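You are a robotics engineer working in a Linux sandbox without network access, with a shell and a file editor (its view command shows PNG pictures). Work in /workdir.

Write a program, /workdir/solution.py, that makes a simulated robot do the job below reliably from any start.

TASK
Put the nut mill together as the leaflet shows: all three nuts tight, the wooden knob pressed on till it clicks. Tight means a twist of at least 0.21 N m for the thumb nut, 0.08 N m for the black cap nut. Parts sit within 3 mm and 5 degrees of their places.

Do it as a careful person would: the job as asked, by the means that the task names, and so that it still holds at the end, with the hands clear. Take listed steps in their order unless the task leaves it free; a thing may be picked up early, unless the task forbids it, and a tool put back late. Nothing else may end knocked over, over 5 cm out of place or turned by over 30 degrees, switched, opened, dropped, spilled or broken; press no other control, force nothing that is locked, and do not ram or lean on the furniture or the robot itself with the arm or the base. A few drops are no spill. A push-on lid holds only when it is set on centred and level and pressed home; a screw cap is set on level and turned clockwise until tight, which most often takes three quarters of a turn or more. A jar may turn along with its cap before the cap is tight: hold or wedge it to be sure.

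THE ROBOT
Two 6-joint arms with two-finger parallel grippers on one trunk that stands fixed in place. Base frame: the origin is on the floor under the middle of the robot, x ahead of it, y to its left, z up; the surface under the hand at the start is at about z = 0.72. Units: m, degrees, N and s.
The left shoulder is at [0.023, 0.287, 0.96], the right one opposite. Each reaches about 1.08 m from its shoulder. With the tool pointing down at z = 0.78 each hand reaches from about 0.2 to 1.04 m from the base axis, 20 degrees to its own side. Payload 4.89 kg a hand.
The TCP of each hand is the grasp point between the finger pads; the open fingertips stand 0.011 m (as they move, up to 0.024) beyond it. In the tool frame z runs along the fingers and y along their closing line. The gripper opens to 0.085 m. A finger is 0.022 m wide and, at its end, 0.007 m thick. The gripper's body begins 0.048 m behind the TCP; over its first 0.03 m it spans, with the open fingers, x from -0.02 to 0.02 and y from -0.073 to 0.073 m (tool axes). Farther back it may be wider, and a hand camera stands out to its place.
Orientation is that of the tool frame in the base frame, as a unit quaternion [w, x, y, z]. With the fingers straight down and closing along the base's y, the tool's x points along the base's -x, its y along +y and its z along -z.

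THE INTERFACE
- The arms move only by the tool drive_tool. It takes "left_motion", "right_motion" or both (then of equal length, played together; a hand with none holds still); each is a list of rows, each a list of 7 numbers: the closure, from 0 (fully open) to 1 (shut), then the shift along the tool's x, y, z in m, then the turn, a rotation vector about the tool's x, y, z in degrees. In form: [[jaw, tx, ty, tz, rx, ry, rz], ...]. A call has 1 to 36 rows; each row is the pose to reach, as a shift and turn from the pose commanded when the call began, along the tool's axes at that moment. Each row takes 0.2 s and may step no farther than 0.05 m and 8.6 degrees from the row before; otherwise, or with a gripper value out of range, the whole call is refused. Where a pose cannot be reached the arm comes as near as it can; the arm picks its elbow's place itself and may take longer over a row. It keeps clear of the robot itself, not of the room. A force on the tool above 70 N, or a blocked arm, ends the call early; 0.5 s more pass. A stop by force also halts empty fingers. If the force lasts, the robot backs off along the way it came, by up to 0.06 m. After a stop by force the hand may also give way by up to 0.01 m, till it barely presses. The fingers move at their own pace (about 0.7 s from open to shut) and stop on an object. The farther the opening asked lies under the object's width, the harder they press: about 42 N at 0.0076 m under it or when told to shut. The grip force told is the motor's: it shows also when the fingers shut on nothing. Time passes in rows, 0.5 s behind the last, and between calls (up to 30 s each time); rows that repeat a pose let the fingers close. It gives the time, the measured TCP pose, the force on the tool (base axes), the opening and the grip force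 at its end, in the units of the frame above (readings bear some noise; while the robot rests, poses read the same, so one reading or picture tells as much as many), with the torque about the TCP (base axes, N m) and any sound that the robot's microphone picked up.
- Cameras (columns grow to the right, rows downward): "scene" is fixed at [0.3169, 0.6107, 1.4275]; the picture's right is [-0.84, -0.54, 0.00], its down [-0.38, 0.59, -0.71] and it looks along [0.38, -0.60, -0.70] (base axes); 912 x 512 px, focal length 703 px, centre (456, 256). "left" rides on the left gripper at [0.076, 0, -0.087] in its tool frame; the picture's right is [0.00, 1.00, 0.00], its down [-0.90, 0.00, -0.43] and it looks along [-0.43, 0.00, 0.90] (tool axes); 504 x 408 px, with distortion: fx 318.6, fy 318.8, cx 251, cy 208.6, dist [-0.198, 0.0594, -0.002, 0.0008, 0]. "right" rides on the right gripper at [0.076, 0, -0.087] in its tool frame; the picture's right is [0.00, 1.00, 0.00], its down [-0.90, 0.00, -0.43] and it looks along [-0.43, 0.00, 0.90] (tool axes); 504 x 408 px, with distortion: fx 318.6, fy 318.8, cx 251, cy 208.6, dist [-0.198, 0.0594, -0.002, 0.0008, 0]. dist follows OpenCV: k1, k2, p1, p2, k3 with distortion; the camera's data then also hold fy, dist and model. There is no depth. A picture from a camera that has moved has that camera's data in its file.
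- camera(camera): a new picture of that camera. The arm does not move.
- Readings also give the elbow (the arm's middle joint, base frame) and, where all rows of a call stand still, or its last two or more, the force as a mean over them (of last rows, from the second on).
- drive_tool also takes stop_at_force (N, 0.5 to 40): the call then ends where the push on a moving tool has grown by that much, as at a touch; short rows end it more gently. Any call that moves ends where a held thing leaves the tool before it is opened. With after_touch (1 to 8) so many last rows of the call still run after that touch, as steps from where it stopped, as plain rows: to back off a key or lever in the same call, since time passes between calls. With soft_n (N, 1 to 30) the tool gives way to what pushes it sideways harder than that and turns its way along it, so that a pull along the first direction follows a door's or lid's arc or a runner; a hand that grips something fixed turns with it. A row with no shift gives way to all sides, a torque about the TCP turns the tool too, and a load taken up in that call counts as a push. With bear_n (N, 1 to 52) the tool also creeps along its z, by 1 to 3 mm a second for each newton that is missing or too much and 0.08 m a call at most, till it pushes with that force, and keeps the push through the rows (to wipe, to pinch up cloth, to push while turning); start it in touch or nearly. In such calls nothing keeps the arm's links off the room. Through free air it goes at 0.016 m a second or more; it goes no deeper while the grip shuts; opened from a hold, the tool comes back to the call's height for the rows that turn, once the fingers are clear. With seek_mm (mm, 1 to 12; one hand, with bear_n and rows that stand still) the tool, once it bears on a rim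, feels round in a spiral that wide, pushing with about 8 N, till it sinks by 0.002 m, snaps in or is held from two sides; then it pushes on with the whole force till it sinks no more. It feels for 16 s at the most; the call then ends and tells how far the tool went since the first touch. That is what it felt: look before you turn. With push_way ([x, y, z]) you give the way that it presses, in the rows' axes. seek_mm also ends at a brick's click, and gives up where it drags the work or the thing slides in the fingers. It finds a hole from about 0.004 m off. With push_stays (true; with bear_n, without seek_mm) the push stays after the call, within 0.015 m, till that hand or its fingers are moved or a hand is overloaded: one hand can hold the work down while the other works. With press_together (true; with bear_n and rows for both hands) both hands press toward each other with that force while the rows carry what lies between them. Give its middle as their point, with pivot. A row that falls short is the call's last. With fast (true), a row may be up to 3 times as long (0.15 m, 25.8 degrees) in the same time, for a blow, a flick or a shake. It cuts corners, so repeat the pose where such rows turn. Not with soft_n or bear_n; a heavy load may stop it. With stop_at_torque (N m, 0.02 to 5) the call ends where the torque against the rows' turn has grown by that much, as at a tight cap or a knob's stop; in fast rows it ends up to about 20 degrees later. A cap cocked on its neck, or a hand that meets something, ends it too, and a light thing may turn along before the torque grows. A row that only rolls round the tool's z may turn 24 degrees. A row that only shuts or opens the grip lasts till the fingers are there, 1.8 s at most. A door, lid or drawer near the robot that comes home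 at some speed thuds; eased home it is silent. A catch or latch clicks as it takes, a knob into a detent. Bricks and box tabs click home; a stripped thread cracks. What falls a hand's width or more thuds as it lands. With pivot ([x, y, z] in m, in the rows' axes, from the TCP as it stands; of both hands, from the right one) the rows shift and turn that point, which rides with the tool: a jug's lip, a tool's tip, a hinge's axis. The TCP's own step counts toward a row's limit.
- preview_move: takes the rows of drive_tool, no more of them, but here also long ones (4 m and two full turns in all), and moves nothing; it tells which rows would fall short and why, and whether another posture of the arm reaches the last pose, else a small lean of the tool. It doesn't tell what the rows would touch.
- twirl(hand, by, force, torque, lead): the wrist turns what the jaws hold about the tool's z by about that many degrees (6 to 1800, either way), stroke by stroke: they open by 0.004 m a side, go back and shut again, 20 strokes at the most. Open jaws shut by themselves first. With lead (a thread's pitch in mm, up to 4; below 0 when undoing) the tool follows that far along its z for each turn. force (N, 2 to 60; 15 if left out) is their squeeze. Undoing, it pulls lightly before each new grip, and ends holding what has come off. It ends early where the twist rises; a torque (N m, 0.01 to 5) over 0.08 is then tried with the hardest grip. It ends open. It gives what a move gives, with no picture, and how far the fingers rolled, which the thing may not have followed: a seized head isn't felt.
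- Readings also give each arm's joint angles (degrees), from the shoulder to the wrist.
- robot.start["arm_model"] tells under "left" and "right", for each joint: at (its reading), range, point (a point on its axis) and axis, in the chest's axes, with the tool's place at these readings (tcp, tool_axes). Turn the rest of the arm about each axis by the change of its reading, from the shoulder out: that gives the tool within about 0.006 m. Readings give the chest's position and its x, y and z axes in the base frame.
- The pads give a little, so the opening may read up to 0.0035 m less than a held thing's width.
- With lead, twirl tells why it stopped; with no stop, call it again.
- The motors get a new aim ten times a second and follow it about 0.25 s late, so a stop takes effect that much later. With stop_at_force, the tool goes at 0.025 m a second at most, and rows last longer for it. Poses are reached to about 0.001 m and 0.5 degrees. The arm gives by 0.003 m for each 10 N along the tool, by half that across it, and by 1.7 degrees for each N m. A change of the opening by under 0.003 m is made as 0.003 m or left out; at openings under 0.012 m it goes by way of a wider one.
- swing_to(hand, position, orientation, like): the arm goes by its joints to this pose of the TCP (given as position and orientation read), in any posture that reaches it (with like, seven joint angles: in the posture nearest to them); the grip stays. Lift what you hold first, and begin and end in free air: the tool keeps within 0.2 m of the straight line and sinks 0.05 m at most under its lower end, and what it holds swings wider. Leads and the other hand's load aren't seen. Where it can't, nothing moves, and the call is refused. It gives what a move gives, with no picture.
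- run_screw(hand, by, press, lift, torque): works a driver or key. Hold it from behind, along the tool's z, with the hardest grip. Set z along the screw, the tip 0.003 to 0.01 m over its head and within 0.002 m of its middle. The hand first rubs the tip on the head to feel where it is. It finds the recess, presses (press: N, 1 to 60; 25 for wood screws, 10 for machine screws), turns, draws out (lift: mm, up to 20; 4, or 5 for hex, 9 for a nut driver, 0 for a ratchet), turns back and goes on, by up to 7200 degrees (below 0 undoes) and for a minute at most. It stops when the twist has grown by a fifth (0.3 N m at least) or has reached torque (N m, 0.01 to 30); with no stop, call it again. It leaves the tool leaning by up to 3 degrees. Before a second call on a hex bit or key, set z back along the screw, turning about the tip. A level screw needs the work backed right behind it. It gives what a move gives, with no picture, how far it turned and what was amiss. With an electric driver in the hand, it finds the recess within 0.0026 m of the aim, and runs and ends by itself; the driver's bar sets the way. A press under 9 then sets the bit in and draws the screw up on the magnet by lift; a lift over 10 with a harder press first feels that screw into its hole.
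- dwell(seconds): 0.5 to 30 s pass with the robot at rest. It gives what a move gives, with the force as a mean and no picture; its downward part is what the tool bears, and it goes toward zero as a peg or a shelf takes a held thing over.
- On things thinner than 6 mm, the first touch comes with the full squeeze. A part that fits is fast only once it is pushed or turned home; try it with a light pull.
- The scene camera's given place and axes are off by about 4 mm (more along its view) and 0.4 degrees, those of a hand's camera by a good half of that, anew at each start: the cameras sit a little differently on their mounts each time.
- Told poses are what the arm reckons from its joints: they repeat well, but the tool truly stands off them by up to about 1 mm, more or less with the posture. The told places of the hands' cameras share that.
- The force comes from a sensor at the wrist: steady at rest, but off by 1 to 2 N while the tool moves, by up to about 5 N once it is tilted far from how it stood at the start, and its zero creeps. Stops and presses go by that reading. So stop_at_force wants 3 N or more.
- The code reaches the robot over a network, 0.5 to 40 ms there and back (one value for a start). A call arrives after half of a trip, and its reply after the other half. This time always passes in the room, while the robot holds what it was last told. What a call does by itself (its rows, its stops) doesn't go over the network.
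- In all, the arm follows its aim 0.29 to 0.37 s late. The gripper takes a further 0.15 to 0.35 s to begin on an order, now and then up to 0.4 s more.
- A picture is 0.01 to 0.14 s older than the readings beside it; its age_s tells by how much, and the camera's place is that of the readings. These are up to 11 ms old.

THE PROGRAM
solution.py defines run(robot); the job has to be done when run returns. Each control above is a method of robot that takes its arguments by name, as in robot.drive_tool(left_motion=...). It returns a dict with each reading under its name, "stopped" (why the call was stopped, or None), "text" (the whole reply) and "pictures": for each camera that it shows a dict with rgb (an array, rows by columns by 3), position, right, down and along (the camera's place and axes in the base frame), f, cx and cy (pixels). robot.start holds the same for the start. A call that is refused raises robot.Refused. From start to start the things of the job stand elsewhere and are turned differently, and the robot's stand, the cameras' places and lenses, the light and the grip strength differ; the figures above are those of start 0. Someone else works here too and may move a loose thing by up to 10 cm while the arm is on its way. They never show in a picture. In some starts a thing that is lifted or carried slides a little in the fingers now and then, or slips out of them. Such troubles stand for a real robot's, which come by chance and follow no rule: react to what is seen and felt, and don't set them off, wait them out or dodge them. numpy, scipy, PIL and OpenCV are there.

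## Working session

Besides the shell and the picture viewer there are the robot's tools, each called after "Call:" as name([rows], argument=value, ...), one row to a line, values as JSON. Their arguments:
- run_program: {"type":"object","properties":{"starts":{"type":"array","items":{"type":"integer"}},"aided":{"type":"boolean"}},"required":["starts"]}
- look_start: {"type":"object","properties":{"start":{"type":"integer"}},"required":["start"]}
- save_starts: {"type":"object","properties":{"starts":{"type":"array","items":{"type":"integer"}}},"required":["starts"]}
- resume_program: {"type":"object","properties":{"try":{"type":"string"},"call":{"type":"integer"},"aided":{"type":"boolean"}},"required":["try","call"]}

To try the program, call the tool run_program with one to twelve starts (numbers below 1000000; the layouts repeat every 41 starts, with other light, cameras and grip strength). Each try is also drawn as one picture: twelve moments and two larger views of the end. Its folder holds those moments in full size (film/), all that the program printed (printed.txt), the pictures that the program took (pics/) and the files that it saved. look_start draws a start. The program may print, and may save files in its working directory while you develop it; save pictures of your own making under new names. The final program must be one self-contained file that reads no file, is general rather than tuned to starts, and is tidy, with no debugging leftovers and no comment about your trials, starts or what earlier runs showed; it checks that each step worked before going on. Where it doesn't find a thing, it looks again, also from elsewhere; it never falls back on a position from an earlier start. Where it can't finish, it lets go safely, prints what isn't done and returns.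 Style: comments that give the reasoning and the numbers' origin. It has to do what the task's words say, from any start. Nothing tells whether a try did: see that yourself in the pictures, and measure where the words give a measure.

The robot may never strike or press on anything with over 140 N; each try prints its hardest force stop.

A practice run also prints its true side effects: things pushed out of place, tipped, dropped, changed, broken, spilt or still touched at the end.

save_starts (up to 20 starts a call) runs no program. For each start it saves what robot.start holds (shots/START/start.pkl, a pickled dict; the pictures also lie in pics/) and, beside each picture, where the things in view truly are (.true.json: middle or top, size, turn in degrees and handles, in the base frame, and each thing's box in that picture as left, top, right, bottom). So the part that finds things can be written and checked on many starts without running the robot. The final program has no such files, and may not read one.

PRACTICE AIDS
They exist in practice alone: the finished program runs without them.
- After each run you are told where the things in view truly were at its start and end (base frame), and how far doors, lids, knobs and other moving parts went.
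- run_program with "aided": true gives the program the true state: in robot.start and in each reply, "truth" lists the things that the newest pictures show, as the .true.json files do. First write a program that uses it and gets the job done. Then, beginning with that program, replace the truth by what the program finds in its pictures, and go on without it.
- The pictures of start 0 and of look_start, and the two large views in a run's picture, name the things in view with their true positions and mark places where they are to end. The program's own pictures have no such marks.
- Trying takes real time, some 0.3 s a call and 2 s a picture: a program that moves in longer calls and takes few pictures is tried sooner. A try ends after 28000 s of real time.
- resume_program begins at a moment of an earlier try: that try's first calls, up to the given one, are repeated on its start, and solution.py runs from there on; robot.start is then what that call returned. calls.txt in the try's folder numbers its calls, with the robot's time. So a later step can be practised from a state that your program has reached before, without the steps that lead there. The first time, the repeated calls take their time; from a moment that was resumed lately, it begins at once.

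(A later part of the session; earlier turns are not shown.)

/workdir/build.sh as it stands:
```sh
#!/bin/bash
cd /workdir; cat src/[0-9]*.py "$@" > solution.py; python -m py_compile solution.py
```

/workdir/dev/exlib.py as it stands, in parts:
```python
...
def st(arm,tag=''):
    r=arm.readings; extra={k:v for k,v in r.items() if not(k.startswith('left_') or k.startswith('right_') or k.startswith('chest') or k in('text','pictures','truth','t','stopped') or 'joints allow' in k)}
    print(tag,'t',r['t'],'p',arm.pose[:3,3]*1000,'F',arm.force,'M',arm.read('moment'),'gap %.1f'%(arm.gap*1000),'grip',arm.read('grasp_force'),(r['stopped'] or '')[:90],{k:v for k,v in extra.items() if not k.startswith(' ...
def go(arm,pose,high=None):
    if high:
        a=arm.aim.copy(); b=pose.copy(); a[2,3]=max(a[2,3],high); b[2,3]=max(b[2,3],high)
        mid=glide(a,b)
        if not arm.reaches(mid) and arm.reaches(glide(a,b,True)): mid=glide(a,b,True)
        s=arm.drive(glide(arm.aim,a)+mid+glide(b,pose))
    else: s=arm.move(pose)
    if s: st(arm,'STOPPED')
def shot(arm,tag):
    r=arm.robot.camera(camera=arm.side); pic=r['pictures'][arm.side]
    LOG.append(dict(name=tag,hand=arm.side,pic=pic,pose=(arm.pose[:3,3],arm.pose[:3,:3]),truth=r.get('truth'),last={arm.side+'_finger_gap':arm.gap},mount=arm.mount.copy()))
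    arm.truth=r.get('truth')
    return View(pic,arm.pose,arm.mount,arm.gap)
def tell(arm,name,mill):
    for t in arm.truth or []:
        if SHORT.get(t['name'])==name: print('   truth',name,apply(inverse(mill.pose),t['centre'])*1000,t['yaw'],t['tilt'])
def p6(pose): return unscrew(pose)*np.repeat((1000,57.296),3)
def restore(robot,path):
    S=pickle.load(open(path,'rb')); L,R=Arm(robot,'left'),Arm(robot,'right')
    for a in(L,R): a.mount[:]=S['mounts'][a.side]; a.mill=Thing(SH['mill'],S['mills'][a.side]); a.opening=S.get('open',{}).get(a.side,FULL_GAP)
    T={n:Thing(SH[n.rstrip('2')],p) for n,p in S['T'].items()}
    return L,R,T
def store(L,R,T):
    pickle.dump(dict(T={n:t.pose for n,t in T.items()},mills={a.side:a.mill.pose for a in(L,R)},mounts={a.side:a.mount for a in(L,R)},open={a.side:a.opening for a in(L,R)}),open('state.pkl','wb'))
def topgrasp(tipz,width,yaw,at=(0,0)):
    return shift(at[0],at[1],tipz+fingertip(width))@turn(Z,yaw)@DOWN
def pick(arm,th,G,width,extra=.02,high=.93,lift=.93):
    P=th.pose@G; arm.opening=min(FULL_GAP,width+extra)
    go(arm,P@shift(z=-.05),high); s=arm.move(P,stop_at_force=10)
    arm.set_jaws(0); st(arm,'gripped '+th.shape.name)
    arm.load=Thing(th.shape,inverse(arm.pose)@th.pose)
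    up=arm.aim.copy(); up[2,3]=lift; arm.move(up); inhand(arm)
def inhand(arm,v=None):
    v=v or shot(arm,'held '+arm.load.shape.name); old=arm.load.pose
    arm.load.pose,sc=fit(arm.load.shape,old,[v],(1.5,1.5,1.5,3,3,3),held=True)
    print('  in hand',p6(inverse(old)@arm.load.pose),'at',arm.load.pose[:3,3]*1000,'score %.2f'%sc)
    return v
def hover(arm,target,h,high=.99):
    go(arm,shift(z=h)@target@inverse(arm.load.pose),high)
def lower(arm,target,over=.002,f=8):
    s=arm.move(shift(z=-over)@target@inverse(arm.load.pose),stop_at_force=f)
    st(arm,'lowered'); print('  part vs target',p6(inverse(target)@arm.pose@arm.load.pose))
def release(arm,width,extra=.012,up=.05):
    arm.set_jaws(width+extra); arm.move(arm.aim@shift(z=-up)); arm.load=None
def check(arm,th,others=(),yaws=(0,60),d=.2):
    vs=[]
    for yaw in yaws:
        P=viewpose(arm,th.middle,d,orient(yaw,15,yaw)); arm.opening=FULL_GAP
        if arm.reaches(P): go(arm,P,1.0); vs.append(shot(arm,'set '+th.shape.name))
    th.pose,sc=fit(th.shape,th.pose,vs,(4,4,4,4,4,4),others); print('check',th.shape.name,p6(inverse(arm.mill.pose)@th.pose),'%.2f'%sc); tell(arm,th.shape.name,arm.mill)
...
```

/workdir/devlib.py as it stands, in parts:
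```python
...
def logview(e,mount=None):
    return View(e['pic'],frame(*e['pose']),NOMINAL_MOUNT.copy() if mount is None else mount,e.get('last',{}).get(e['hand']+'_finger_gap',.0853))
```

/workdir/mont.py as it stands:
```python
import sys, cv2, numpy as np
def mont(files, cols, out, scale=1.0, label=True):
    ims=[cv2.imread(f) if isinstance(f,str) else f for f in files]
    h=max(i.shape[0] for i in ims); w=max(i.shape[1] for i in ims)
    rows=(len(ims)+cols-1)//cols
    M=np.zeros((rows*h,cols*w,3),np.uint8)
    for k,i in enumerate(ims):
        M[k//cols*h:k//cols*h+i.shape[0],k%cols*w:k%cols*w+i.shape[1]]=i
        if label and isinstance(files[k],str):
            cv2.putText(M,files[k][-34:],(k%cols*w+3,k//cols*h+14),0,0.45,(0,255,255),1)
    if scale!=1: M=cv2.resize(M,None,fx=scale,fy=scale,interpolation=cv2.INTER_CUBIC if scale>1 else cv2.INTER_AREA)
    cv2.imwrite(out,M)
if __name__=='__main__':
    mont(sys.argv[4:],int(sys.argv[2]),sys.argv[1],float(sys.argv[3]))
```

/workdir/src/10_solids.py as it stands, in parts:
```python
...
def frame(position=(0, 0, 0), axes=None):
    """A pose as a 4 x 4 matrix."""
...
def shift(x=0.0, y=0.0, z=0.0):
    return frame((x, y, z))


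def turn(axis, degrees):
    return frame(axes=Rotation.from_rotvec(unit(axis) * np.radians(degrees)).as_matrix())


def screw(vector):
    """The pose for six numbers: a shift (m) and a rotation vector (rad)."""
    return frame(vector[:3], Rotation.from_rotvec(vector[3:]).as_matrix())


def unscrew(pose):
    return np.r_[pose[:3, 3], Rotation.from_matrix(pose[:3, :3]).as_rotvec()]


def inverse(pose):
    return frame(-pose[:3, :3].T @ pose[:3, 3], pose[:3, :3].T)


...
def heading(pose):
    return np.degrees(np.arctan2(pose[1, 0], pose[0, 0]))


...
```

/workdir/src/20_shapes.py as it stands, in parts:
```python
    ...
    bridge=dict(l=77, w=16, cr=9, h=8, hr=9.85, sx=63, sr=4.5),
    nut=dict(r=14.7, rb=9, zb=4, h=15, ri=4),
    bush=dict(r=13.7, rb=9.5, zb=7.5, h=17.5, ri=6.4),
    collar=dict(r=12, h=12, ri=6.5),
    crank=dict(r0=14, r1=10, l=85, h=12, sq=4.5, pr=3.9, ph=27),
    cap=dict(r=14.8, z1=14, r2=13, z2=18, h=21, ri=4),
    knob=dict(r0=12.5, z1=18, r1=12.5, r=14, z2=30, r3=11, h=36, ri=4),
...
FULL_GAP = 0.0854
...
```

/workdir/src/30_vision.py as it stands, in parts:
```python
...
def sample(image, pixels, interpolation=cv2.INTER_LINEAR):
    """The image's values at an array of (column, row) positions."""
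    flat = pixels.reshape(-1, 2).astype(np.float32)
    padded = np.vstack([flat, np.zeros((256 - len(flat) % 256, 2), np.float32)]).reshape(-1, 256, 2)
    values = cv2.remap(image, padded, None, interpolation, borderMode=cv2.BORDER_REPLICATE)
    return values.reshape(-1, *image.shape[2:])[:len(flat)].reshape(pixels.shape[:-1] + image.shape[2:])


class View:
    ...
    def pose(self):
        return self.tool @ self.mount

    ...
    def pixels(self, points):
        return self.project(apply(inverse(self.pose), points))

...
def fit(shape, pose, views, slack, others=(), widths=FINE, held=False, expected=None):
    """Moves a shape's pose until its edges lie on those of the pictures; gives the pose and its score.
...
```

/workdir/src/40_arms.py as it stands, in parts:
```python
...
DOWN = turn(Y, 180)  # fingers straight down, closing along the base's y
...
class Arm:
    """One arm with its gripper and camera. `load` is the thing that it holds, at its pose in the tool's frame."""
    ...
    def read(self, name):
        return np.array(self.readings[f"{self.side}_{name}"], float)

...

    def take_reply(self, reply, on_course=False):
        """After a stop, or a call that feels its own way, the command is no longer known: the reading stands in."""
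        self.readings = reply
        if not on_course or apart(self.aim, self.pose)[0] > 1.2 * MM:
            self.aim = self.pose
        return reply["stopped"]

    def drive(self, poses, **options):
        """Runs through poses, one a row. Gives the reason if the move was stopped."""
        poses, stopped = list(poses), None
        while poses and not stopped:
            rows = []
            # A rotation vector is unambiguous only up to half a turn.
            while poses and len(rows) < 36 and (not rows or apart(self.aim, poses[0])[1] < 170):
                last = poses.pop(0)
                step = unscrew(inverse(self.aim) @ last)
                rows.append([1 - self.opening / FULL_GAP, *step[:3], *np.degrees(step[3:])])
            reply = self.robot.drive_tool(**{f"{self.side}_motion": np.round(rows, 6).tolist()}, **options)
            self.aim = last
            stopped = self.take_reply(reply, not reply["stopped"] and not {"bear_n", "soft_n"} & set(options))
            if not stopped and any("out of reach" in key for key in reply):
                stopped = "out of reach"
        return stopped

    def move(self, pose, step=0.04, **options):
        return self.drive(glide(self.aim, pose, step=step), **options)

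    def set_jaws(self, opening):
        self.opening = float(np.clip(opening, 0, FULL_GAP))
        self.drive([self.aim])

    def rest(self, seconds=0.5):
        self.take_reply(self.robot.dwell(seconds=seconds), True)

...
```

Call:
resume_program(try="013_start5", call=160, aided=true)

```text
start 5: the program ran to its end; ended at 480 s after 53 calls; force stops 0; side effects: mill drawer on the floor; picture: runs/014_start5/film.png
truly, at the start (base frame, m): mill body middle [0.698, -0.132, 0.805], turned -91.0 degrees; catch drawer middle [0.763, 0.044, 0.751], turned -86.0 degrees; grinding ring middle [0.602, 0.289, 0.737], turned 172.0 degrees; red hopper middle [0.792, 0.219, 0.754], turned 39.0 degrees; grinding shaft middle [0.641, 0.15, 0.798], turned -87.0 degrees; black bridge middle [0.794, -0.462, 0.74], turned -93.0 degrees; white bush middle [0.705, -0.339, 0.737], turned 105.0 degrees; blue collar middle [0.744, -0.555, 0.734], turned 164.0 degrees; mill crank middle [0.663, -0.509, 0.748], turned 179.0 degrees; thumb nut middle [0.811, -0.33, 0.735], turned 63.0 degrees; thumb nut middle [0.656, -0.566, 0.733], turned 75.0 degrees; black cap nut middle [0.733, -0.45, 0.738], turned -125.0 degrees; wooden knob middle [0.725, -0.248, 0.733], turned 80.0 degrees; hopper board middle [0.708, 0.138, 0.731], turned -87.0 degrees; mill parts board middle [0.724, -0.414, 0.728], turned -93.0 degrees
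truly, at the end (base frame, m): mill body middle [0.699, -0.132, 0.805], turned -91.0 degrees; catch drawer middle [0.927, 0.237, 0.023], turned 3.0 degrees; grinding ring middle [0.698, -0.131, 0.812], turned 89.0 degrees; red hopper middle [0.698, -0.13, 0.838], turned 135.0 degrees; grinding shaft middle [0.699, -0.132, 0.851], turned -87.0 degrees; black bridge middle [0.794, -0.462, 0.74], turned -93.0 degrees; white bush middle [0.68, -0.128, 0.834], turned 75.0 degrees; mill crank middle [0.663, -0.509, 0.748], turned 178.0 degrees; thumb nut middle [0.621, -0.25, 0.731], turned -55.0 degrees; thumb nut middle [0.656, -0.566, 0.733], turned 75.0 degrees; wooden knob middle [0.725, -0.248, 0.733], turned 80.0 degrees; small zip bag middle [0.885, -0.099, 0.722]; small zip bag middle [0.88, -0.209, 0.722]; small zip bag middle [0.882, -0.319, 0.722]; hopper board middle [0.708, 0.138, 0.731], turned -87.0 degrees; mill parts board middle [0.724, -0.414, 0.728], turned -93.0 degrees
truly, parts that move: kitchen scale tare button slides from 0 (shut) to 2 (open) mm: -0 at the start, -0 to -0 on the way, -0 at the end
ap 0.0 grip 23.5 stopped in row 1 (right hand): the force on the tool changed by as much as was asked; the  {}
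  part vs target [-0.88  0.65 54.36  0.11  0.16  0.04]
check bridge [ -0.78   0.53 146.71   0.64   1.1   -0.9 ] 0.11
   truth bridge [328.48 100.99  19.53] -93.0 0
gripped nut t 393.4 p [ 810.  -329.8  756.3] F [-0.5 -1.   1.2] M [ 0.1  -0.11  0.02] gap 29.6 grip 29.3  {}
  in hand [ 1.15  0.36 -0.97 -0.14  3.    0.  ] at [-2.01  0.24 29.49] score 0.64
  in hand [ 0.47  0.02 -0.69 -0.16 -0.06 -0.  ] at [-2.45  0.26 30.21] score 0.61
lowered t 399.2 p [ 692.7 -196.   918.1] F [ 0.1 -0.6  1.1] M [ 0.07 -0.01  0.02] gap 29.6 grip 29.0 stopped in row 1 (right hand): the force on the tool changed by as much as was asked; the  {}
  part vs target [-0.64 -0.76 13.83 -0.03  0.18  0.35]
twirl t 421.1 p [ 692.4 -195.8  915.8] F [-0.4 -0.5  0.8] M [ 0.09 -0.05  0.01] gap 0.0 grip 21.3 the grip shut on nothing {'heard': 'thud', 'fingers rolled': 140.0, 'strokes': 2}

  part vs target [-1.62  0.88 11.51 -2.04 -0.08 39.83]
check nut [ 64.33  -0.74 155.47  -0.53  -1.74  90.85] 0.16
   truth nut [119.09 -75.16  10.61] -55.0 34
   truth nut [434.53 -35.42  12.19] 75.0 45
gripped bush t 438.4 p [ 705.1 -338.4  761.2] F [-0.7 -0.8  1. ] M [ 0.12 -0.11  0.01] gap 26.9 grip 28.9  {}
  in hand [ 0.16  0.31  0.37 -0.49  0.03  0.  ] at [ 0.07 -0.11 32.58] score 0.56
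  in hand [-0.88 -0.1   0.78 -0.89  2.03  0.01] at [ 0.95 -0.2  31.8 ] score 0.62
lowered t 445.5 p [ 698.8 -131.6  954. ] F [-0.2 -0.6  1.7] M [ 0.08 -0.07  0.  ] gap 26.9 grip 29.8 stopped in row 1 (right hand): the force on the tool changed by as much as was asked; the  {}
  part vs target [-0.61 -0.8  55.58 -1.09  1.77 -0.22]
check bush [   1.23   -0.4   147.48   -0.2     0.29 -179.17] 0.08
   truth bush [ -3.66 -16.13 112.87] 78.0 167
gripped collar t 462.0 p [ 743.8 -554.8  763.5] F [-1.1 -0.5  8.2] M [0.11 0.03 0.  ] gap 0.0 grip 19.1  {}
  in hand [-0.27 -0.45 -0.11 -0.12  0.06 -0.  ] at [ 0.2  -0.67 35.39] score 0.04
  in hand [ 0.68  0.46  0.33  0.05 -0.06  0.  ] at [-0.48 -0.22 35.06] score 0.10
lowered t 469.7 p [ 698.2 -131.4  938.5] F [-0.3 -0.7  1.5] M [ 0.07 -0.03  0.  ] gap 0.0 grip 22.5 stopped in row 2 (right hand): the force on the tool changed by as much as was asked; the  {}
  part vs target [ 0.91 -0.28 19.33 -0.05 -0.14 -0.11]
check collar [   0.84    0.76  164.08    1.36   -2.19 -179.12] 0.15
   truth collar [412.3   46.25  13.33] 162.0 0
   truth shaft [  0.11   0.91 130.89] -87.0 1
```

```bash
cd /workdir && head -6 runs/014_start5/printed.txt | cut -c1-200; python mont.py v/a.png 4 0.75 $(ls runs/014_start5/pics/*right.png | head -12)
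```

```text
gripped bridge t 370.9 p [ 793.  -462.8  760.4] F [-0.2 -0.4  1.2] M [ 0.04 -0.04  0.02] gap 32.0 grip 28.7  {}
  in hand [-0.72  0.24 -0.03 -0.03  0.24  0.04] at [-1.2  -0.77 24.24] score 0.21
  in hand [-0.21 -0.21  0.11 -0.08  0.21  0.01] at [-1.41 -0.56 24.13] score 0.19
lowered t 377.4 p [ 698.2 -132.3  944.6] F [-0.1 -0.8  1.8] M [ 0.1  -0.03  0.  ] gap 0.0 grip 23.5 stopped in row 1 (right hand): the force on the tool changed by as much as was asked; the  {}
  part vs target [-0.88  0.65 54.36  0.11  0.16  0.04]
check bridge [ -0.78   0.53 146.71   0.64   1.1   -0.9 ] 0.11
```

View /workdir/v/a.png

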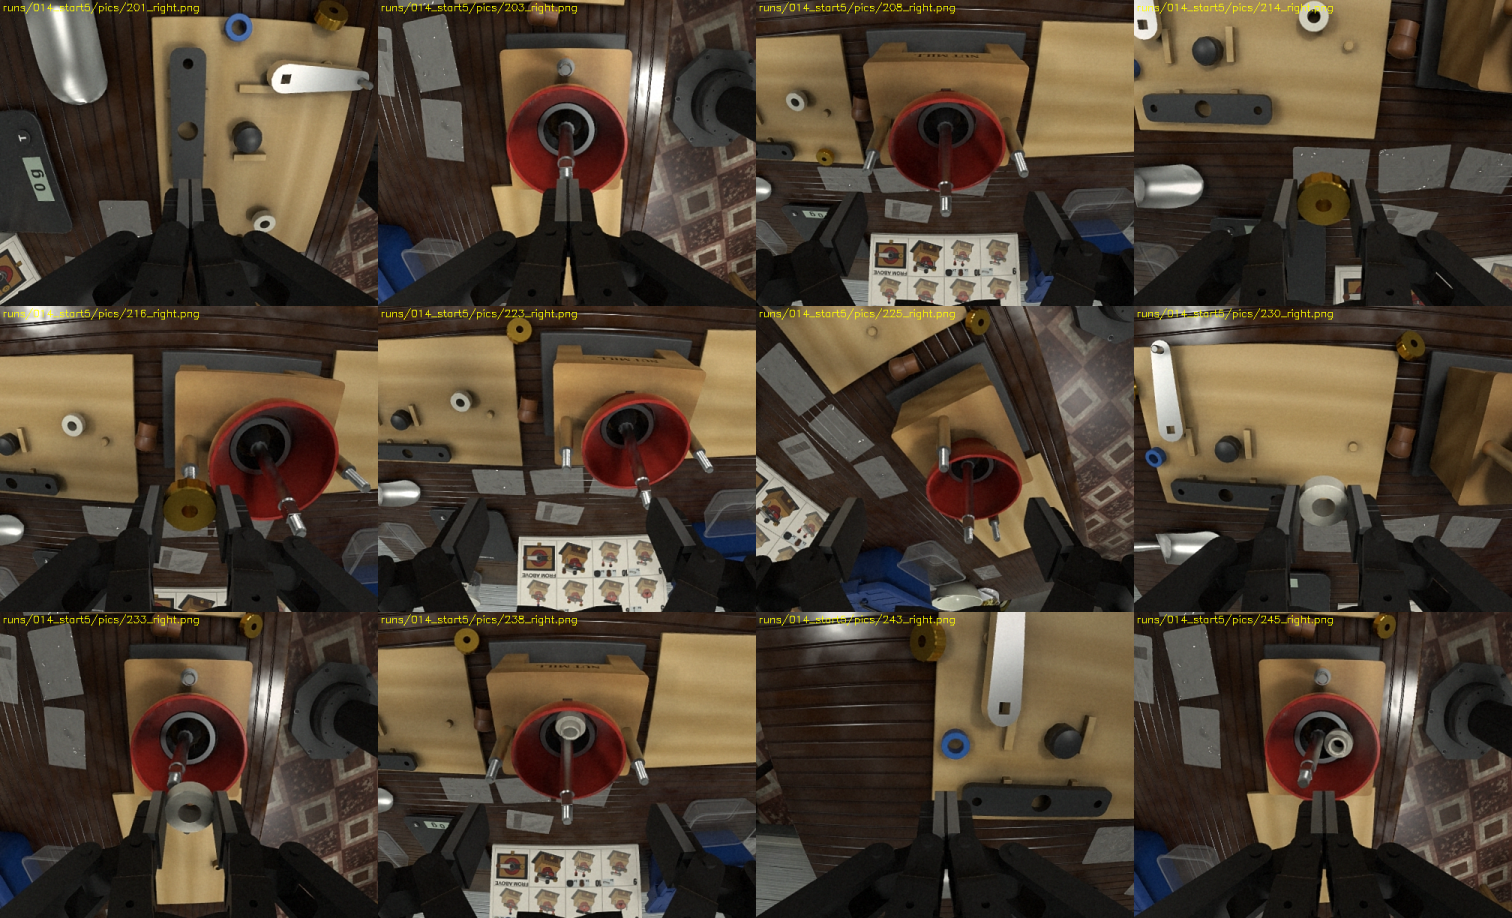

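```bash
cd /workdir && python - <<'EOF'
s=open('dev/exlib.py').read()
s=s.replace('''    arm.load.pose,sc=fit(arm.load.shape,old,[v],(1.5,1.5,1.5,3,3,3),held=True)
    print('  in hand',p6(inverse(old)@arm.load.pose),'at',arm.load.pose[:3,3]*1000,'score %.2f'%sc)''','''    free,s0=fit(arm.load.shape,old,[v],(1.5,1.5,1.5,3,3,3),held=True)
    arm.load.pose,sc=fit(arm.load.shape,old,[v],(1.5,1.5,.01,.1,.1,3),held=True)
    print('  in hand',p6(inverse(old)@arm.load.pose),'at',arm.load.pose[:3,3]*1000,'score %.2f'%sc,'free',p6(inverse(old)@free),'%.2f'%s0)''')
s+='''
_take=Arm.take_reply
TRACE=open('trace.txt','w')
def _take2(self,reply,on_course=False):
    aim=self.aim; r=_take(self,reply,on_course)
    extra={k:v for k,v in reply.items() if not(k.startswith('left_') or k.startswith('right_') or k.startswith('chest') or k in('text','pictures','truth','t','stopped') or 'joints allow' in k or k.startswith('stopped'))}
    print(reply['t'],self.side[0],self.pose[:3,3]*1000,'off',(self.pose-aim)[:3,3]*1000,'F',self.force,'gap %.1f'%(self.gap*1000),(r or '')[:100],extra or '',file=TRACE,flush=True)
    return r
Arm.take_reply=_take2
def seek(arm,target,n=10,mm=4):
    r=arm.robot.drive_tool(**{arm.side+'_motion':[[1-arm.opening/FULL_GAP,0,0,0,0,0,0]]*3},bear_n=n,seek_mm=mm); arm.take_reply(r); st(arm,'seek'); print('  part vs target',p6(inverse(target)@arm.pose@arm.load.pose))
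def bear(arm,target,n=10,rows=5):
    arm.drive([arm.aim]*rows,bear_n=n); st(arm,'bear'); print('  part vs target',p6(inverse(target)@arm.pose@arm.load.pose))
def yawed(th,yaw): th.pose=th.pose@turn(Z,yaw-heading(th.pose)); return th
def err(arm,target): return p6(inverse(target)@arm.pose@arm.load.pose)
'''
open('dev/exlib.py','w').write(s)
s=open('src/20_shapes.py').read()
s=s.replace("nut=dict(r=14.7, rb=9, zb=4, h=15, ri=4)","nut=dict(r=14.78, rb=8.6, zb=4.2, h=15, ri=3.85)").replace("bush=dict(r=13.7, rb=9.5, zb=7.5, h=17.5, ri=6.4)","bush=dict(r=13.7, rb=9.45, zb=7.4, h=17.4, ri=6.25)")
s=s.replace("cap=dict(r=14.8, z1=14, r2=13, z2=18, h=21, ri=4)","cap=dict(r=14.75, z1=13, r2=12.9, z2=17.8, h=21, ri=4)")
open('src/20_shapes.py','w').write(s)
EOF
cat > dev/ex5.py <<'EOF'

def main(robot):
    L,R,T=restore(robot,'/workdir/runs/013_start5/state.pkl'); M=R.mill.pose
    b=T['bridge']
    for k in range(2):
        pick(R,b,topgrasp(-.002,.032,180),.032,high=.9,lift=.9)
        if R.gap>.02: break
    else: return
    tgt=M@shift(z=.146); hover(R,tgt,.065); inhand(R); lower(R,tgt)
    if err(R,tgt)[2]>2: seek(R,tgt)
    if err(R,tgt)[2]>2: lower(R,tgt)
    if err(R,tgt)[2]>2: return
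    release(R,.032,up=.07); b.pose=tgt; check(R,b,[R.mill],(0,)); store(L,R,T)
    n=yawed(T['nut'],0); pick(R,n,topgrasp(.005,.03,0),.03,high=.9,lift=.9)
    tgt=frame((M@shift(.063,0,.154))[:3,3]); hover(R,tgt,.025); inhand(R); lower(R,tgt,0,6); seek(R,tgt)
    for k in range(2):
        r=robot.twirl(hand='right',by=1800,force=15,torque=.3,lead=1.25); R.take_reply(r); st(R,'twirl'); print('  part vs target',err(R,tgt))
        if r['stopped']: break
    R.opening=R.gap
    release(R,.03); n.pose=tgt; check(R,n,[],(0,))
EOF
./build.sh dev/exlib.py dev/ex5.py
```

```text
(no output)
```

Call:
resume_program(try="013_start5", call=160, aided=true)

```text
start 5: the program ran to its end; ended at 548 s after 27 calls; force stops 0; side effects: mill drawer on the floor; picture: runs/015_start5/film.png
truly, at the start (base frame, m): mill body middle [0.698, -0.132, 0.805], turned -91.0 degrees; catch drawer middle [0.763, 0.044, 0.751], turned -86.0 degrees; grinding ring middle [0.602, 0.289, 0.737], turned 172.0 degrees; red hopper middle [0.792, 0.219, 0.754], turned 39.0 degrees; grinding shaft middle [0.641, 0.15, 0.798], turned -87.0 degrees; black bridge middle [0.794, -0.462, 0.74], turned -93.0 degrees; white bush middle [0.705, -0.339, 0.737], turned 105.0 degrees; blue collar middle [0.744, -0.555, 0.734], turned 164.0 degrees; mill crank middle [0.663, -0.509, 0.748], turned 179.0 degrees; thumb nut middle [0.811, -0.33, 0.735], turned 63.0 degrees; thumb nut middle [0.656, -0.566, 0.733], turned 75.0 degrees; black cap nut middle [0.733, -0.45, 0.738], turned -125.0 degrees; wooden knob middle [0.725, -0.248, 0.733], turned 80.0 degrees; hopper board middle [0.708, 0.138, 0.731], turned -87.0 degrees; mill parts board middle [0.724, -0.414, 0.728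], turned -93.0 degrees
truly, at the end (base frame, m): mill body middle [0.699, -0.132, 0.805], turned -91.0 degrees; grinding ring middle [0.698, -0.131, 0.812], turned 89.0 degrees; red hopper middle [0.698, -0.13, 0.838], turned 135.0 degrees; grinding shaft middle [0.698, -0.132, 0.851], turned -86.0 degrees; black bridge middle [0.699, -0.133, 0.87], turned -91.0 degrees; white bush middle [0.705, -0.339, 0.737], turned 105.0 degrees; blue collar middle [0.744, -0.555, 0.734], turned 164.0 degrees; mill crank middle [0.663, -0.509, 0.748], turned 179.0 degrees; thumb nut middle [0.698, -0.195, 0.882], turned -66.0 degrees; thumb nut middle [0.656, -0.566, 0.733], turned 75.0 degrees; black cap nut middle [0.733, -0.45, 0.738], turned -125.0 degrees; wooden knob middle [0.725, -0.248, 0.733], turned 80.0 degrees; small zip bag middle [0.88, -0.209, 0.722]; mill parts board middle [0.724, -0.414, 0.728], turned -93.0 degrees; small zip bag middle [0.885, -0.099, 0.722]; small zip bag middle [0.882, -0.319, 0.722]
truly, parts that move: kitchen scale tare button slides from 0 (shut) to 2 (open) mm: -0 at the start, -0 to -0 on the way, -0 at the end
gripped bridge t 370.2 p [ 793.2 -462.8  757.5] F [-0.8 -0.6  1. ] M [ 0.11 -0.07  0.02] gap 32.0 grip 28.6  {}
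  in hand [-0.46 -0.37  0.   -0.    0.05 -0.05] at [-0.93  0.06 21.3 ] score 0.71 free [-0.43 -0.35  0.4   0.    0.17 -0.06] 0.77
  in hand [-0.35  0.02  0.    0.    0.04 -0.03] at [-1.28  0.04 21.3 ] score 0.71 free [ 0.04  0.05  0.48  0.31 -0.03 -0.04] 0.76
lowered t 378.8 p [ 699.1 -133.4  887.4] F [-1.2 -0.8  2.9] M [ 0.27 -0.07  0.04] gap 32.0 grip 29.0  {}
  part vs target [ 0.1   0.94 -0.01 -0.02  0.21 -0.18]
check bridge [  0.89   0.99 146.06   0.33   0.05  -0.13] 0.68
   truth bridge [  0.14   0.88 149.89] -91.0 0
gripped nut t 394.5 p [ 810.8 -329.5  757.7] F [ 0.  -0.2  0.9] M [ 0.   -0.03  0.02] gap 29.6 grip 28.4  {}
  in hand [ 0.32  0.35 -0.    0.    0.    0.  ] at [-0.2  -0.06 29.92] score 0.42 free [ 0.91  0.5  -0.71 -0.87  3.03 -0.  ] 0.60
  in hand [-0.18  0.18 -0.    0.    0.01  0.  ] at [-0.03  0.12 29.92] score 0.42 free [ 0.59  0.16 -0.96  0.1   0.01  0.  ] 0.48
lowered t 400.6 p [ 697.2 -195.   911.1] F [-0.8 -0.7  1.7] M [ 0.08 -0.13 -0.01] gap 29.6 grip 29.0 stopped in row 1 (right hand): the force on the tool changed by as much as was asked; the  {}
  part vs target [ 0.05 -0.1   6.97 -0.07  0.22 -0.11]
seek t 407.6 p [ 697.  -195.1  910.7] F [0.4 0.  2. ] M [ 0.01 -0.04 -0.01] gap 29.3 grip 28.6 stopped in row 3 (right hand): it sank and bears again, or is held from two sides; the com {'the right tool went since the first touch': [-0.0003, -0.0002, -0.0006]}
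  part vs target [ 0.09  0.1   6.57  0.5  -0.23 -0.23]
twirl t 474.6 p [ 697.3 -195.2  908.3] F [-0.1 -0.3  0.5] M [ 0.03 -0.03  0.01] gap 44.1 grip 0.0  {'fingers rolled': 1040.0, 'strokes': 7}
  part vs target [   0.69   -0.28    4.18    1.63    0.05 -138.85]
twirl t 539.5 p [ 696.7 -195.1  907. ] F [ 0.4 -0.2  0.5] M [0.01 0.02 0.02] gap 44.1 grip 0.1  {'fingers rolled': 900.0, 'strokes': 6}
  part vs target [   0.28   -0.69    2.88    1.63   -1.28 -138.89]
check nut [ 63.36   1.13 152.98   0.23  -0.44  90.69] 0.62
   truth nut [ 63.16   0.81 161.79] -66.0 0
   truth nut [434.53 -35.42  12.19] 75.0 45
```

```bash
cd /workdir && cat runs/015_start5/printed.txt | cut -c1-330; cat runs/015_start5/trace.txt | cut -c1-200
```

```text
gripped bridge t 370.2 p [ 793.2 -462.8  757.5] F [-0.8 -0.6  1. ] M [ 0.11 -0.07  0.02] gap 32.0 grip 28.6  {}
  in hand [-0.46 -0.37  0.   -0.    0.05 -0.05] at [-0.93  0.06 21.3 ] score 0.71 free [-0.43 -0.35  0.4   0.    0.17 -0.06] 0.77
  in hand [-0.35  0.02  0.    0.    0.04 -0.03] at [-1.28  0.04 21.3 ] score 0.71 free [ 0.04  0.05  0.48  0.31 -0.03 -0.04] 0.76
lowered t 378.8 p [ 699.1 -133.4  887.4] F [-1.2 -0.8  2.9] M [ 0.27 -0.07  0.04] gap 32.0 grip 29.0  {}
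  part vs target [ 0.1   0.94 -0.01 -0.02  0.21 -0.18]
check bridge [  0.89   0.99 146.06   0.33   0.05  -0.13] 0.68
   truth bridge [  0.14   0.88 149.89] -91.0 0
gripped nut t 394.5 p [ 810.8 -329.5  757.7] F [ 0.  -0.2  0.9] M [ 0.   -0.03  0.02] gap 29.6 grip 28.4  {}
  in hand [ 0.32  0.35 -0.    0.    0.    0.  ] at [-0.2  -0.06 29.92] score 0.42 free [ 0.91  0.5  -0.71 -0.87  3.03 -0.  ] 0.60
  in hand [-0.18  0.18 -0.    0.    0.01  0.  ] at [-0.03  0.12 29.92] score 0.42 free [ 0.59  0.16 -0.96  0.1   0.01  0.  ] 0.48
lowered t 400.6 p [ 697.2 -195.   911.1] F [-0.8 -0.7  1.7] M [ 0.08 -0.13 -0.01] gap 29.6 grip 29.0 stopped in row 1 (right hand): the force on the tool changed by as much as was asked; the  {}
  part vs target [ 0.05 -0.1   6.97 -0.07  0.22 -0.11]
seek t 407.6 p [ 697.  -195.1  910.7] F [0.4 0.  2. ] M [ 0.01 -0.04 -0.01] gap 29.3 grip 28.6 stopped in row 3 (right hand): it sank and bears again, or is held from two sides; the com {'the right tool went since the first touch': [-0.0003, -0.0002, -0.0006]}
  part vs target [ 0.09  0.1   6.57  0.5  -0.23 -0.23]
twirl t 474.6 p [ 697.3 -195.2  908.3] F [-0.1 -0.3  0.5] M [ 0.03 -0.03  0.01] gap 44.1 grip 0.0  {'fingers rolled': 1040.0, 'strokes': 7}
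  part vs target [   0.69   -0.28    4.18    1.63    0.05 -138.85]
twirl t 539.5 p [ 696.7 -195.1  907. ] F [ 0.4 -0.2  0.5] M [0.01 0.02 0.02] gap 44.1 grip 0.1  {'fingers rolled': 900.0, 'strokes': 6}
  part vs target [   0.28   -0.69    2.88    1.63   -1.28 -138.89]
check nut [ 63.36   1.13 152.98   0.23  -0.44  90.69] 0.62
   truth nut [ 63.16   0.81 161.79] -66.0 0
   truth nut [434.53 -35.42  12.19] 75.0 45
366.2 r [ 793.9 -462.6  807.6] off [-0.02 -0.51 -0.17] F [-0.4 -0.4  1.1] gap 52.3  
368.9 r [ 793.3 -462.8  757.5] off [-0.25 -0.6  -0.27] F [-0.5 -0.4  1.1] gap 51.9  
370.2 r [ 793.2 -462.8  757.5] off [-0.35 -0.6  -0.27] F [-0.8 -0.6  1. ] gap 32.0  
371.7 r [ 793.4 -463.1  899.8] off [-0.15 -0.9  -0.2 ] F [-1.1 -0.3 -0.2] gap 32.0  
375.3 r [ 698.2 -132.7  952.8] off [0.02 0.18 0.39] F [-0.7 -0.3  0.3] gap 32.0  
378.8 r [ 699.1 -133.4  887.4] off [ 0.94 -0.19  1.99] F [-1.2 -0.8  2.9] gap 32.0  
380.1 r [ 699.1 -133.5  885.3] off [ 0.  -0.1 -2.1] F [-0.9 -0.4  0.6] gap 44.5  
381.2 r [ 698.7 -133.6  956. ] off [-0.49  0.4   0.7 ] F [-0.6 -0.4  0.7] gap 44.5  
385.7 r [ 664.3 -131.4  956.5] off [-0.58  0.2   0.88] F [ 0.2 -1.3  0.3] gap 85.0  
389.4 r [ 810.3 -329.3  807.2] off [-0.39  0.38  0.68] F [-0.5 -0.5  0.9] gap 50.3  
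392.1 r [ 810.8 -329.5  757.6] off [0.   0.44 1.08] F [-0.2  0.1  0.7] gap 50.3  
394.5 r [ 810.8 -329.5  757.7] off [0.   0.44 1.18] F [ 0.  -0.2  0.9] gap 29.6  
396.0 r [ 810.6 -329.8  899.5] off [-0.2 -0.3 -0.5] F [-0.6 -0.6 -0.4] gap 29.6  
398.8 r [ 698.  -194.3  929. ] off [ 1.14  0.45 -0.13] F [-0.4 -0.4  0.6] gap 29.6  
400.6 r [ 697.2 -195.   911.1] off [ 0.16 -0.07  6.97] F [-0.8 -0.7  1.7] gap 29.6 stopped in row 1 (right hand): the force on the tool changed by as much as was asked; the commanded  
407.6 r [ 697.  -195.1  910.7] off [-0.2 -0.1 -0.4] F [0.4 0.  2. ] gap 29.3 stopped in row 3 (right hand): it sank and bears again, or is held from two sides; the commanded pos {'the right tool went 
474.6 r [ 697.3 -195.2  908.3] off [ 0.3 -0.1 -2.4] F [-0.1 -0.3  0.5] gap 44.1  {'fingers rolled': 1040.0, 'strokes': 7}
539.5 r [ 696.7 -195.1  907. ] off [-0.6  0.1 -1.3] F [ 0.4 -0.2  0.5] gap 44.1  {'fingers rolled': 900.0, 'strokes': 6}
541.1 r [ 696.7 -195.1  907. ] off [0. 0. 0.] F [ 0.2 -0.5  0.5] gap 41.0  
542.1 r [ 695.8 -194.4  956.3] off [ 0.26  0.18 -0.68] F [-0.2  0.2  0.5] gap 41.0  
547.8 r [ 664.3 -195.1  966.7] off [ 0.37 -0.52 -0.51] F [-0.4 -0.6  0.2] gap 84.6  
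```

```bash
cd /workdir && python - <<'EOF'
s=open('src/40_arms.py').read()
a=s.index("    def take_reply"); b=s.index("    def drive")
s=s[:a]+'''    def take_reply(self, reply, trust):
        """Moves the estimate of the commanded pose toward the reading, by the share `trust`."""
        self.readings = reply
        self.aim = self.aim @ screw(trust * unscrew(inverse(self.aim) @ self.pose))
        return reply["stopped"]

'''+s[b:]
s=s.replace('''            stopped = self.take_reply(reply, not reply["stopped"] and not {"bear_n", "soft_n"} & set(options))
            if not stopped and any("out of reach" in key for key in reply):
                stopped = "out of reach"
''','''            stopped = reply["stopped"] or next((key for key in reply if "out of reach" in key), None)
            # A move that stops or feels its own way leaves the command where the tool is. In free air
            # the reading mends what error is left from that; in touch it would only add the arm's give.
            felt = stopped or "bear_n" in options or "soft_n" in options
            self.take_reply(reply, 1.0 if felt else 0.0 if options else 0.5)
''').replace("self.take_reply(self.robot.dwell(seconds=seconds), True)","self.take_reply(self.robot.dwell(seconds=seconds), 0.0)")
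open('src/40_arms.py','w').write(s)
s=open('dev/exlib.py').read().replace("def _take2(self,reply,on_course=False)","def _take2(self,reply,on_course=1.0)")
open('dev/exlib.py','w').write(s)
EOF
cat > dev/ex6.py <<'EOF'

def main(robot):
    L,R,T=restore(robot,'/workdir/runs/015_start5/state.pkl'); M=R.mill.pose=R.mill.pose@shift(0,.0009,0)
    n=T['nut']; n.pose=frame((M@shift(.063,0,.154))[:3,3])@turn(Z,120)
    R.opening=.04; P=n.pose@topgrasp(.005,.03,0); go(R,P@shift(z=-.04),.97); R.move(P); R.set_jaws(0); R.rest(); m0=R.read('moment'); st(R,'grip')
    for k in range(30):
        R.drive([R.aim@turn(Z,4),R.aim@turn(Z,8)],stop_at_force=30); R.rest(); print(k,'yaw %.1f'%heading(R.pose@DOWN),R.read('moment')-m0,R.force,'%.1f'%(R.gap*1000),R.readings.get('heard',''),flush=True)
    v=shot(R,'x'); tell(R,'nut',R.mill); tell(R,'mill',R.mill)
    R.set_jaws(.04); R.move(R.aim@shift(z=-.05))
    u=yawed(T['bush'],0); pick(R,u,topgrasp(.008,.027,0),.027,high=.97,lift=.9)
    tgt=frame((M@shift(0,0,.1465))[:3,3])@turn(Z,0); hover(R,tgt,.062); inhand(R); lower(R,tgt)
    for k in range(2):
        if err(R,tgt)[2]>1.5: seek(R,tgt)
        if err(R,tgt)[2]>1.5: lower(R,tgt)
    if err(R,tgt)[2]>2: return
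    release(R,.027,up=.06); u.pose=tgt; check(R,u,[],(0,))
    u=yawed(T['collar'],-90); pick(R,u,topgrasp(.002,.024,0),.024,extra=.012,high=.97,lift=.9)
    tgt=frame((M@shift(0,0,.164))[:3,3])@turn(Z,0); hover(R,tgt,.045); inhand(R); lower(R,tgt)
    for k in range(2):
        if err(R,tgt)[2]>1.5: seek(R,tgt)
        if err(R,tgt)[2]>1.5: lower(R,tgt)
    if err(R,tgt)[2]>2: return
    release(R,.024,up=.06); u.pose=tgt; check(R,u,[],(0,45,90),.12)
    tell(R,'shaft',R.mill); store(L,R,T)
EOF
./build.sh dev/exlib.py dev/ex6.py
```

```text
(no output)
```

Call:
resume_program(try="015_start5", call=187, aided=true)

```text
start 5: the program ran to its end; ended at 699 s after 91 calls; force stops 0; side effects: mill drawer on the floor; mill shaft is still touched; picture: runs/016_start5/film.png
truly, at the start (base frame, m): mill body middle [0.698, -0.132, 0.805], turned -91.0 degrees; catch drawer middle [0.763, 0.044, 0.751], turned -86.0 degrees; grinding ring middle [0.602, 0.289, 0.737], turned 172.0 degrees; red hopper middle [0.792, 0.219, 0.754], turned 39.0 degrees; grinding shaft middle [0.641, 0.15, 0.798], turned -87.0 degrees; black bridge middle [0.794, -0.462, 0.74], turned -93.0 degrees; white bush middle [0.705, -0.339, 0.737], turned 105.0 degrees; blue collar middle [0.744, -0.555, 0.734], turned 164.0 degrees; mill crank middle [0.663, -0.509, 0.748], turned 179.0 degrees; thumb nut middle [0.811, -0.33, 0.735], turned 63.0 degrees; thumb nut middle [0.656, -0.566, 0.733], turned 75.0 degrees; black cap nut middle [0.733, -0.45, 0.738], turned -125.0 degrees; wooden knob middle [0.725, -0.248, 0.733], turned 80.0 degrees; hopper board middle [0.708, 0.138, 0.731], turned -87.0 degrees; mill parts board middle [0.724, -0.414, 0.728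], turned -93.0 degrees
truly, at the end (base frame, m): mill body middle [0.699, -0.132, 0.805], turned -91.0 degrees; grinding ring middle [0.698, -0.131, 0.812], turned 89.0 degrees; red hopper middle [0.698, -0.13, 0.838], turned 135.0 degrees; grinding shaft middle [0.699, -0.131, 0.851], turned -86.0 degrees; black bridge middle [0.699, -0.132, 0.87], turned -91.0 degrees; white bush middle [0.699, -0.131, 0.875], turned 144.0 degrees; blue collar middle [0.76, -0.529, 0.734], turned 164.0 degrees; mill crank middle [0.663, -0.509, 0.748], turned 178.0 degrees; thumb nut middle [0.698, -0.195, 0.881], turned 59.0 degrees; thumb nut middle [0.656, -0.566, 0.733], turned 75.0 degrees; black cap nut middle [0.733, -0.45, 0.738], turned -125.0 degrees; wooden knob middle [0.725, -0.248, 0.733], turned 80.0 degrees; small zip bag middle [0.885, -0.099, 0.722]; small zip bag middle [0.88, -0.209, 0.722]; hopper board middle [0.708, 0.138, 0.731], turned -87.0 degrees; small zip bag middle [0.882, -0.319, 0.722]
truly, parts that move: kitchen scale tare button slides from 0 (shut) to 2 (open) mm: -0 at the start, -0 to -0 on the way, -0 at the end
.8 [-0.01 -0.01  0.04] [-0.7  0.1  1.2] 28.9 
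29 yaw -119.3 [0.13 0.01 0.1 ] [ 0.2 -0.9  0.9] 28.9 
   truth nut [ 63.16  -0.08 160.79] 60.0 0
   truth nut [434.53 -36.32  12.19] 75.0 45
   truth mill [ 0.04  0.07 84.89] -91.0 0
gripped bush t 633.6 p [ 704.6 -338.6  760.2] F [-0.3 -0.5  1.1] M [ 0.06 -0.06  0.  ] gap 26.9 grip 28.7  {}
  in hand [ 0.36  0.23  0.   -0.   -0.    0.  ] at [-0.58 -0.05 31.96] score 0.58 free [-0.    0.16  0.53 -0.25  0.14  0.  ] 0.61
  in hand [-0.04  0.05  0.   -0.   -0.    0.  ] at [-0.54 -0.01 31.96] score 0.58 free [-0.66  0.04  1.03 -0.06  0.2   0.  ] 0.65
lowered t 641.5 p [ 698.4 -132.   898.5] F [-0.4 -0.5  2.1] M [ 0.04 -0.11  0.  ] gap 26.9 grip 29.2 stopped in row 2 (right hand): the force on the tool changed by as much as was asked; the  {}
  part vs target [ 0.05 -0.14 -0.07  0.01 -0.25 -0.11]
check bush [  0.22  -1.52 148.49   1.11  -1.18  90.82] 0.73
   truth bush [  0.14  -0.02 154.89] 105.0 0
gripped collar t 655.0 p [ 743.  -554.6  754.4] F [ 0.1 -0.4  0.8] M [ 0.03  0.01 -0.01] gap 0.0 grip 23.4  {}
  in hand [ 0.06  0.    0.   -0.    0.    0.  ] at [-0.44  0.96 26.19] score 0.01 free [ 0.08  0.    0.04 -0.    0.    0.  ] 0.01
  in hand [ 0.  0.  0.  0. -0.  0.] at [-0.44  0.96 26.19] score 0.00 free [ 0.  0.  0. -0.  0.  0.] 0.00
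lowered t 662.5 p [ 698.2 -132.6  944.8] F [-0.7 -0.3  2. ] M [ 0.05 -0.09  0.01] gap 0.0 grip 23.8 stopped in row 1 (right hand): the force on the tool changed by as much as was asked; the  {}
  part vs target [-0.28  0.25 34.5   0.21 -0.19 -0.05]
seek t 679.8 p [ 700.7 -129.8  944.6] F [-3.5 -2.5  9.4] M [ 0.   -0.06 -0.01] gap 0.0 grip 24.0  {'the right tool went since the first touch': [0.0023, 0.0029, 0.0001]}
  part vs target [ 2.22  3.   34.3   0.09 -0.18 -0.05]
lowered t 680.9 p [ 700.5 -129.9  944.7] F [-0.4 -0.8  2.1] M [ 0.09 -0.08 -0.02] gap 0.0 grip 23.5 stopped in row 1 (right hand): the force on the tool changed by as much as was asked; the  {}
  part vs target [ 2.02  2.95 34.4   0.21 -0.19 -0.05]
seek t 698.2 p [ 697.4 -126.2  944.6] F [ 1.  -5.3  8.7] M [ 0.01 -0.04  0.01] gap 0.0 grip 23.6  {'the right tool went since the first touch': [-0.0035, 0.0031, -0.0001]}
  part vs target [-0.93  6.49 34.3  -0.14 -0.53 -0.05]
lowered t 699.2 p [ 697.4 -125.4  944.7] F [-0.1 -2.8  3.9] M [ 0.09 -0.05 -0.01] gap 0.0 grip 23.2 stopped in row 1 (right hand): the force on the tool changed by as much as was asked; the  {}
  part vs target [-1.03  7.35 34.4  -0.02 -0.3  -0.05]
```

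```bash
cd /workdir; cat runs/016_start5/printed.txt | cut -c1-230 | head -48; grep -i heard runs/016_start5/trace.txt | cut -c1-200
```

```text
grip t 555.7 p [ 697.8 -195.1  903. ] F [-0.9 -1.   0.3] M [-0.02  0.    0.02] gap 29.3 grip 29.3  {}
0 yaw 112.2 [ 0.14 -0.07  0.02] [-0.6 -0.8  1. ] 29.3 
1 yaw 104.1 [0.09 0.02 0.02] [ 0.2 -0.4  1. ] 29.3 
2 yaw 96.2 [ 0.05  0.   -0.01] [ 0.  -0.2  1.5] 29.3 
3 yaw 88.3 [ 0.    0.15 -0.01] [0.2 0.1 1.2] 29.3 
4 yaw 80.2 [ 0.07 -0.01  0.  ] [ 0.  -0.3  1.1] 29.3 
5 yaw 72.0 [ 0.03 -0.04 -0.02] [-0.1  0.   1.1] 29.3 
6 yaw 64.1 [ 0.05  0.01 -0.02] [ 0.1 -0.2  1.3] 29.3 
7 yaw 56.1 [ 0.02 -0.04  0.02] [-3.5 -1.4  1.7] 29.3 
8 yaw 48.1 [-0.09 -0.09  0.01] [-3.9 -0.8  1.2] 29.3 
9 yaw 40.0 [ 0.01 -0.11  0.01] [-4.  -1.2  1.6] 29.3 
10 yaw 32.2 [-0.03 -0.01 -0.02] [-3.5 -0.9  0.8] 29.3 
11 yaw 24.1 [ 0.01 -0.06  0.  ] [-4.1 -1.4  1.6] 29.3 
12 yaw 16.1 [-0.07 -0.04 -0.01] [-0.2  0.4  1. ] 29.3 
13 yaw 8.0 [0.07 0.06 0.  ] [-2.8 -1.7  0.7] 29.3 
14 yaw 0.2 [ 0.04 -0.09 -0.01] [-3.8 -1.7  1.6] 29.3 
15 yaw -8.1 [ 0.08 -0.01 -0.02] [-3.3 -1.5  1.2] 29.3 
16 yaw -15.7 [ 0.18 -0.07 -0.01] [-0.5 -1.1  1.3] 28.9 
17 yaw -23.9 [ 0.1  -0.16 -0.01] [-0.9 -0.4  1.3] 28.9 
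18 yaw -31.8 [-0.03 -0.03  0.01] [0.  0.2 1.3] 28.9 
19 yaw -39.9 [ 0.1  -0.06 -0.02] [-0.4 -0.4  1.1] 28.9 
20 yaw -47.9 [ 0.11 -0.05 -0.02] [-0.3 -0.7  0.9] 28.9 
21 yaw -55.8 [ 0.14 -0.08 -0.01] [-0.9 -0.5  0.7] 28.9 
22 yaw -64.0 [ 0.07 -0.08  0.  ] [-0.7 -0.3  0.7] 28.9 
23 yaw -71.9 [ 0.05 -0.13  0.02] [-1.1 -0.1  0.8] 28.9 
24 yaw -79.9 [ 0.05  0.09 -0.04] [-0.1 -0.1  1.6] 28.9 
25 yaw -87.7 [ 0.06  0.03 -0.02] [ 0.2 -0.4  1.5] 28.9 
26 yaw -95.8 [ 0.    0.03 -0.01] [0.2 0.2 1.5] 28.9 
27 yaw -103.8 [ 0.12 -0.06 -0.05] [-0.4 -0.6  0.7] 28.9 
28 yaw -111.8 [-0.01 -0.01  0.04] [-0.7  0.1  1.2] 28.9 
29 yaw -119.3 [0.13 0.01 0.1 ] [ 0.2 -0.9  0.9] 28.9 
   truth nut [ 63.16  -0.08 160.79] 60.0 0
   truth nut [434.53 -36.32  12.19] 75.0 45
   truth mill [ 0.04  0.07 84.89] -91.0 0
gripped bush t 633.6 p [ 704.6 -338.6  760.2] F [-0.3 -0.5  1.1] M [ 0.06 -0.06  0.  ] gap 26.9 grip 28.7  {}
  in hand [ 0.36  0.23  0.   -0.   -0.    0.  ] at [-0.58 -0.05 31.96] score 0.58 free [-0.    0.16  0.53 -0.25  0.14  0.  ] 0.61
  in hand [-0.04  0.05  0.   -0.   -0.    0.  ] at [-0.54 -0.01 31.96] score 0.58 free [-0.66  0.04  1.03 -0.06  0.2   0.  ] 0.65
lowered t 641.5 p [ 698.4 -132.   898.5] F [-0.4 -0.5  2.1] M [ 0.04 -0.11  0.  ] gap 26.9 grip 29.2 stopped in row 2 (right hand): the force on the tool changed by as much as was asked; the  {}
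  part vs target [ 0.05 -0.14 -0.07  0.01 -0.25 -0.11]
check bush [  0.22  -1.52 148.49   1.11  -1.18  90.82] 0.73
   truth bush [  0.14  -0.02 154.89] 105.0 0
gripped collar t 655.0 p [ 743.  -554.6  754.4] F [ 0.1 -0.4  0.8] M [ 0.03  0.01 -0.01] gap 0.0 grip 23.4  {}
  in hand [ 0.06  0.    0.   -0.    0.    0.  ] at [-0.44  0.96 26.19] score 0.01 free [ 0.08  0.    0.04 -0.    0.    0.  ] 0.01
  in hand [ 0.  0.  0.  0. -0.  0.] at [-0.44  0.96 26.19] score 0.00 free [ 0.  0.  0. -0.  0.  0.] 0.00
lowered t 662.5 p [ 698.2 -132.6  944.8] F [-0.7 -0.3  2. ] M [ 0.05 -0.09  0.01] gap 0.0 grip 23.8 stopped in row 1 (right hand): the force on the tool changed by as much as was asked; the  {}
  part vs target [-0.28  0.25 34.5   0.21 -0.19 -0.05]
seek t 679.8 p [ 700.7 -129.8  944.6] F [-3.5 -2.5  9.4] M [ 0.   -0.06 -0.01] gap 0.0 grip 24.0  {'the right tool went since the first touch': [0.0023, 0.0029, 0.0001]}
  part vs target [ 2.22  3.   34.3   0.09 -0.18 -0.05]
```

```bash
cd /workdir
cat > t5.py <<'EOF'
from devlib import *
ims=[]
for f in ['runs/012_start5/log.pkl','runs/013_start5/log.pkl','runs/014_start5/log.pkl','runs/016_start5/log.pkl']:
    for e in pickle.load(open(f,'rb')):
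        v=logview(e,e['mount']); c=np.array([.725,-.248,.733]); px=v.pixels(c); d=np.linalg.norm(v.pose[:3,3]-c)
        if 30<px[0]<474 and 30<px[1]<378 and d<.3 and sample(v.unblocked,px[None])[0]>.5 and e['hand']=='right':
            h=int(.03/d*318); im=cv2.copyMakeBorder((255*(v.rgb[...,::-1]/255)**.6).astype(np.uint8),h,h,h,h,0)[int(px[1]):int(px[1])+2*h,int(px[0]):int(px[0])+2*h]
            ims.append(cv2.resize(im,(300,300),interpolation=cv2.INTER_CUBIC))
im=cv2.imread('runs/007_start5/pics/016_right.png'); ims=ims[:9]; print(len(ims))
mont(ims,5,'v/a.png'); cv2.imwrite('v/b.png',cv2.resize((255*(im/255)**.6).astype(np.uint8),None,fx=2.2,fy=2.2,interpolation=cv2.INTER_CUBIC))
EOF
python t5.py
```

```text
8
```

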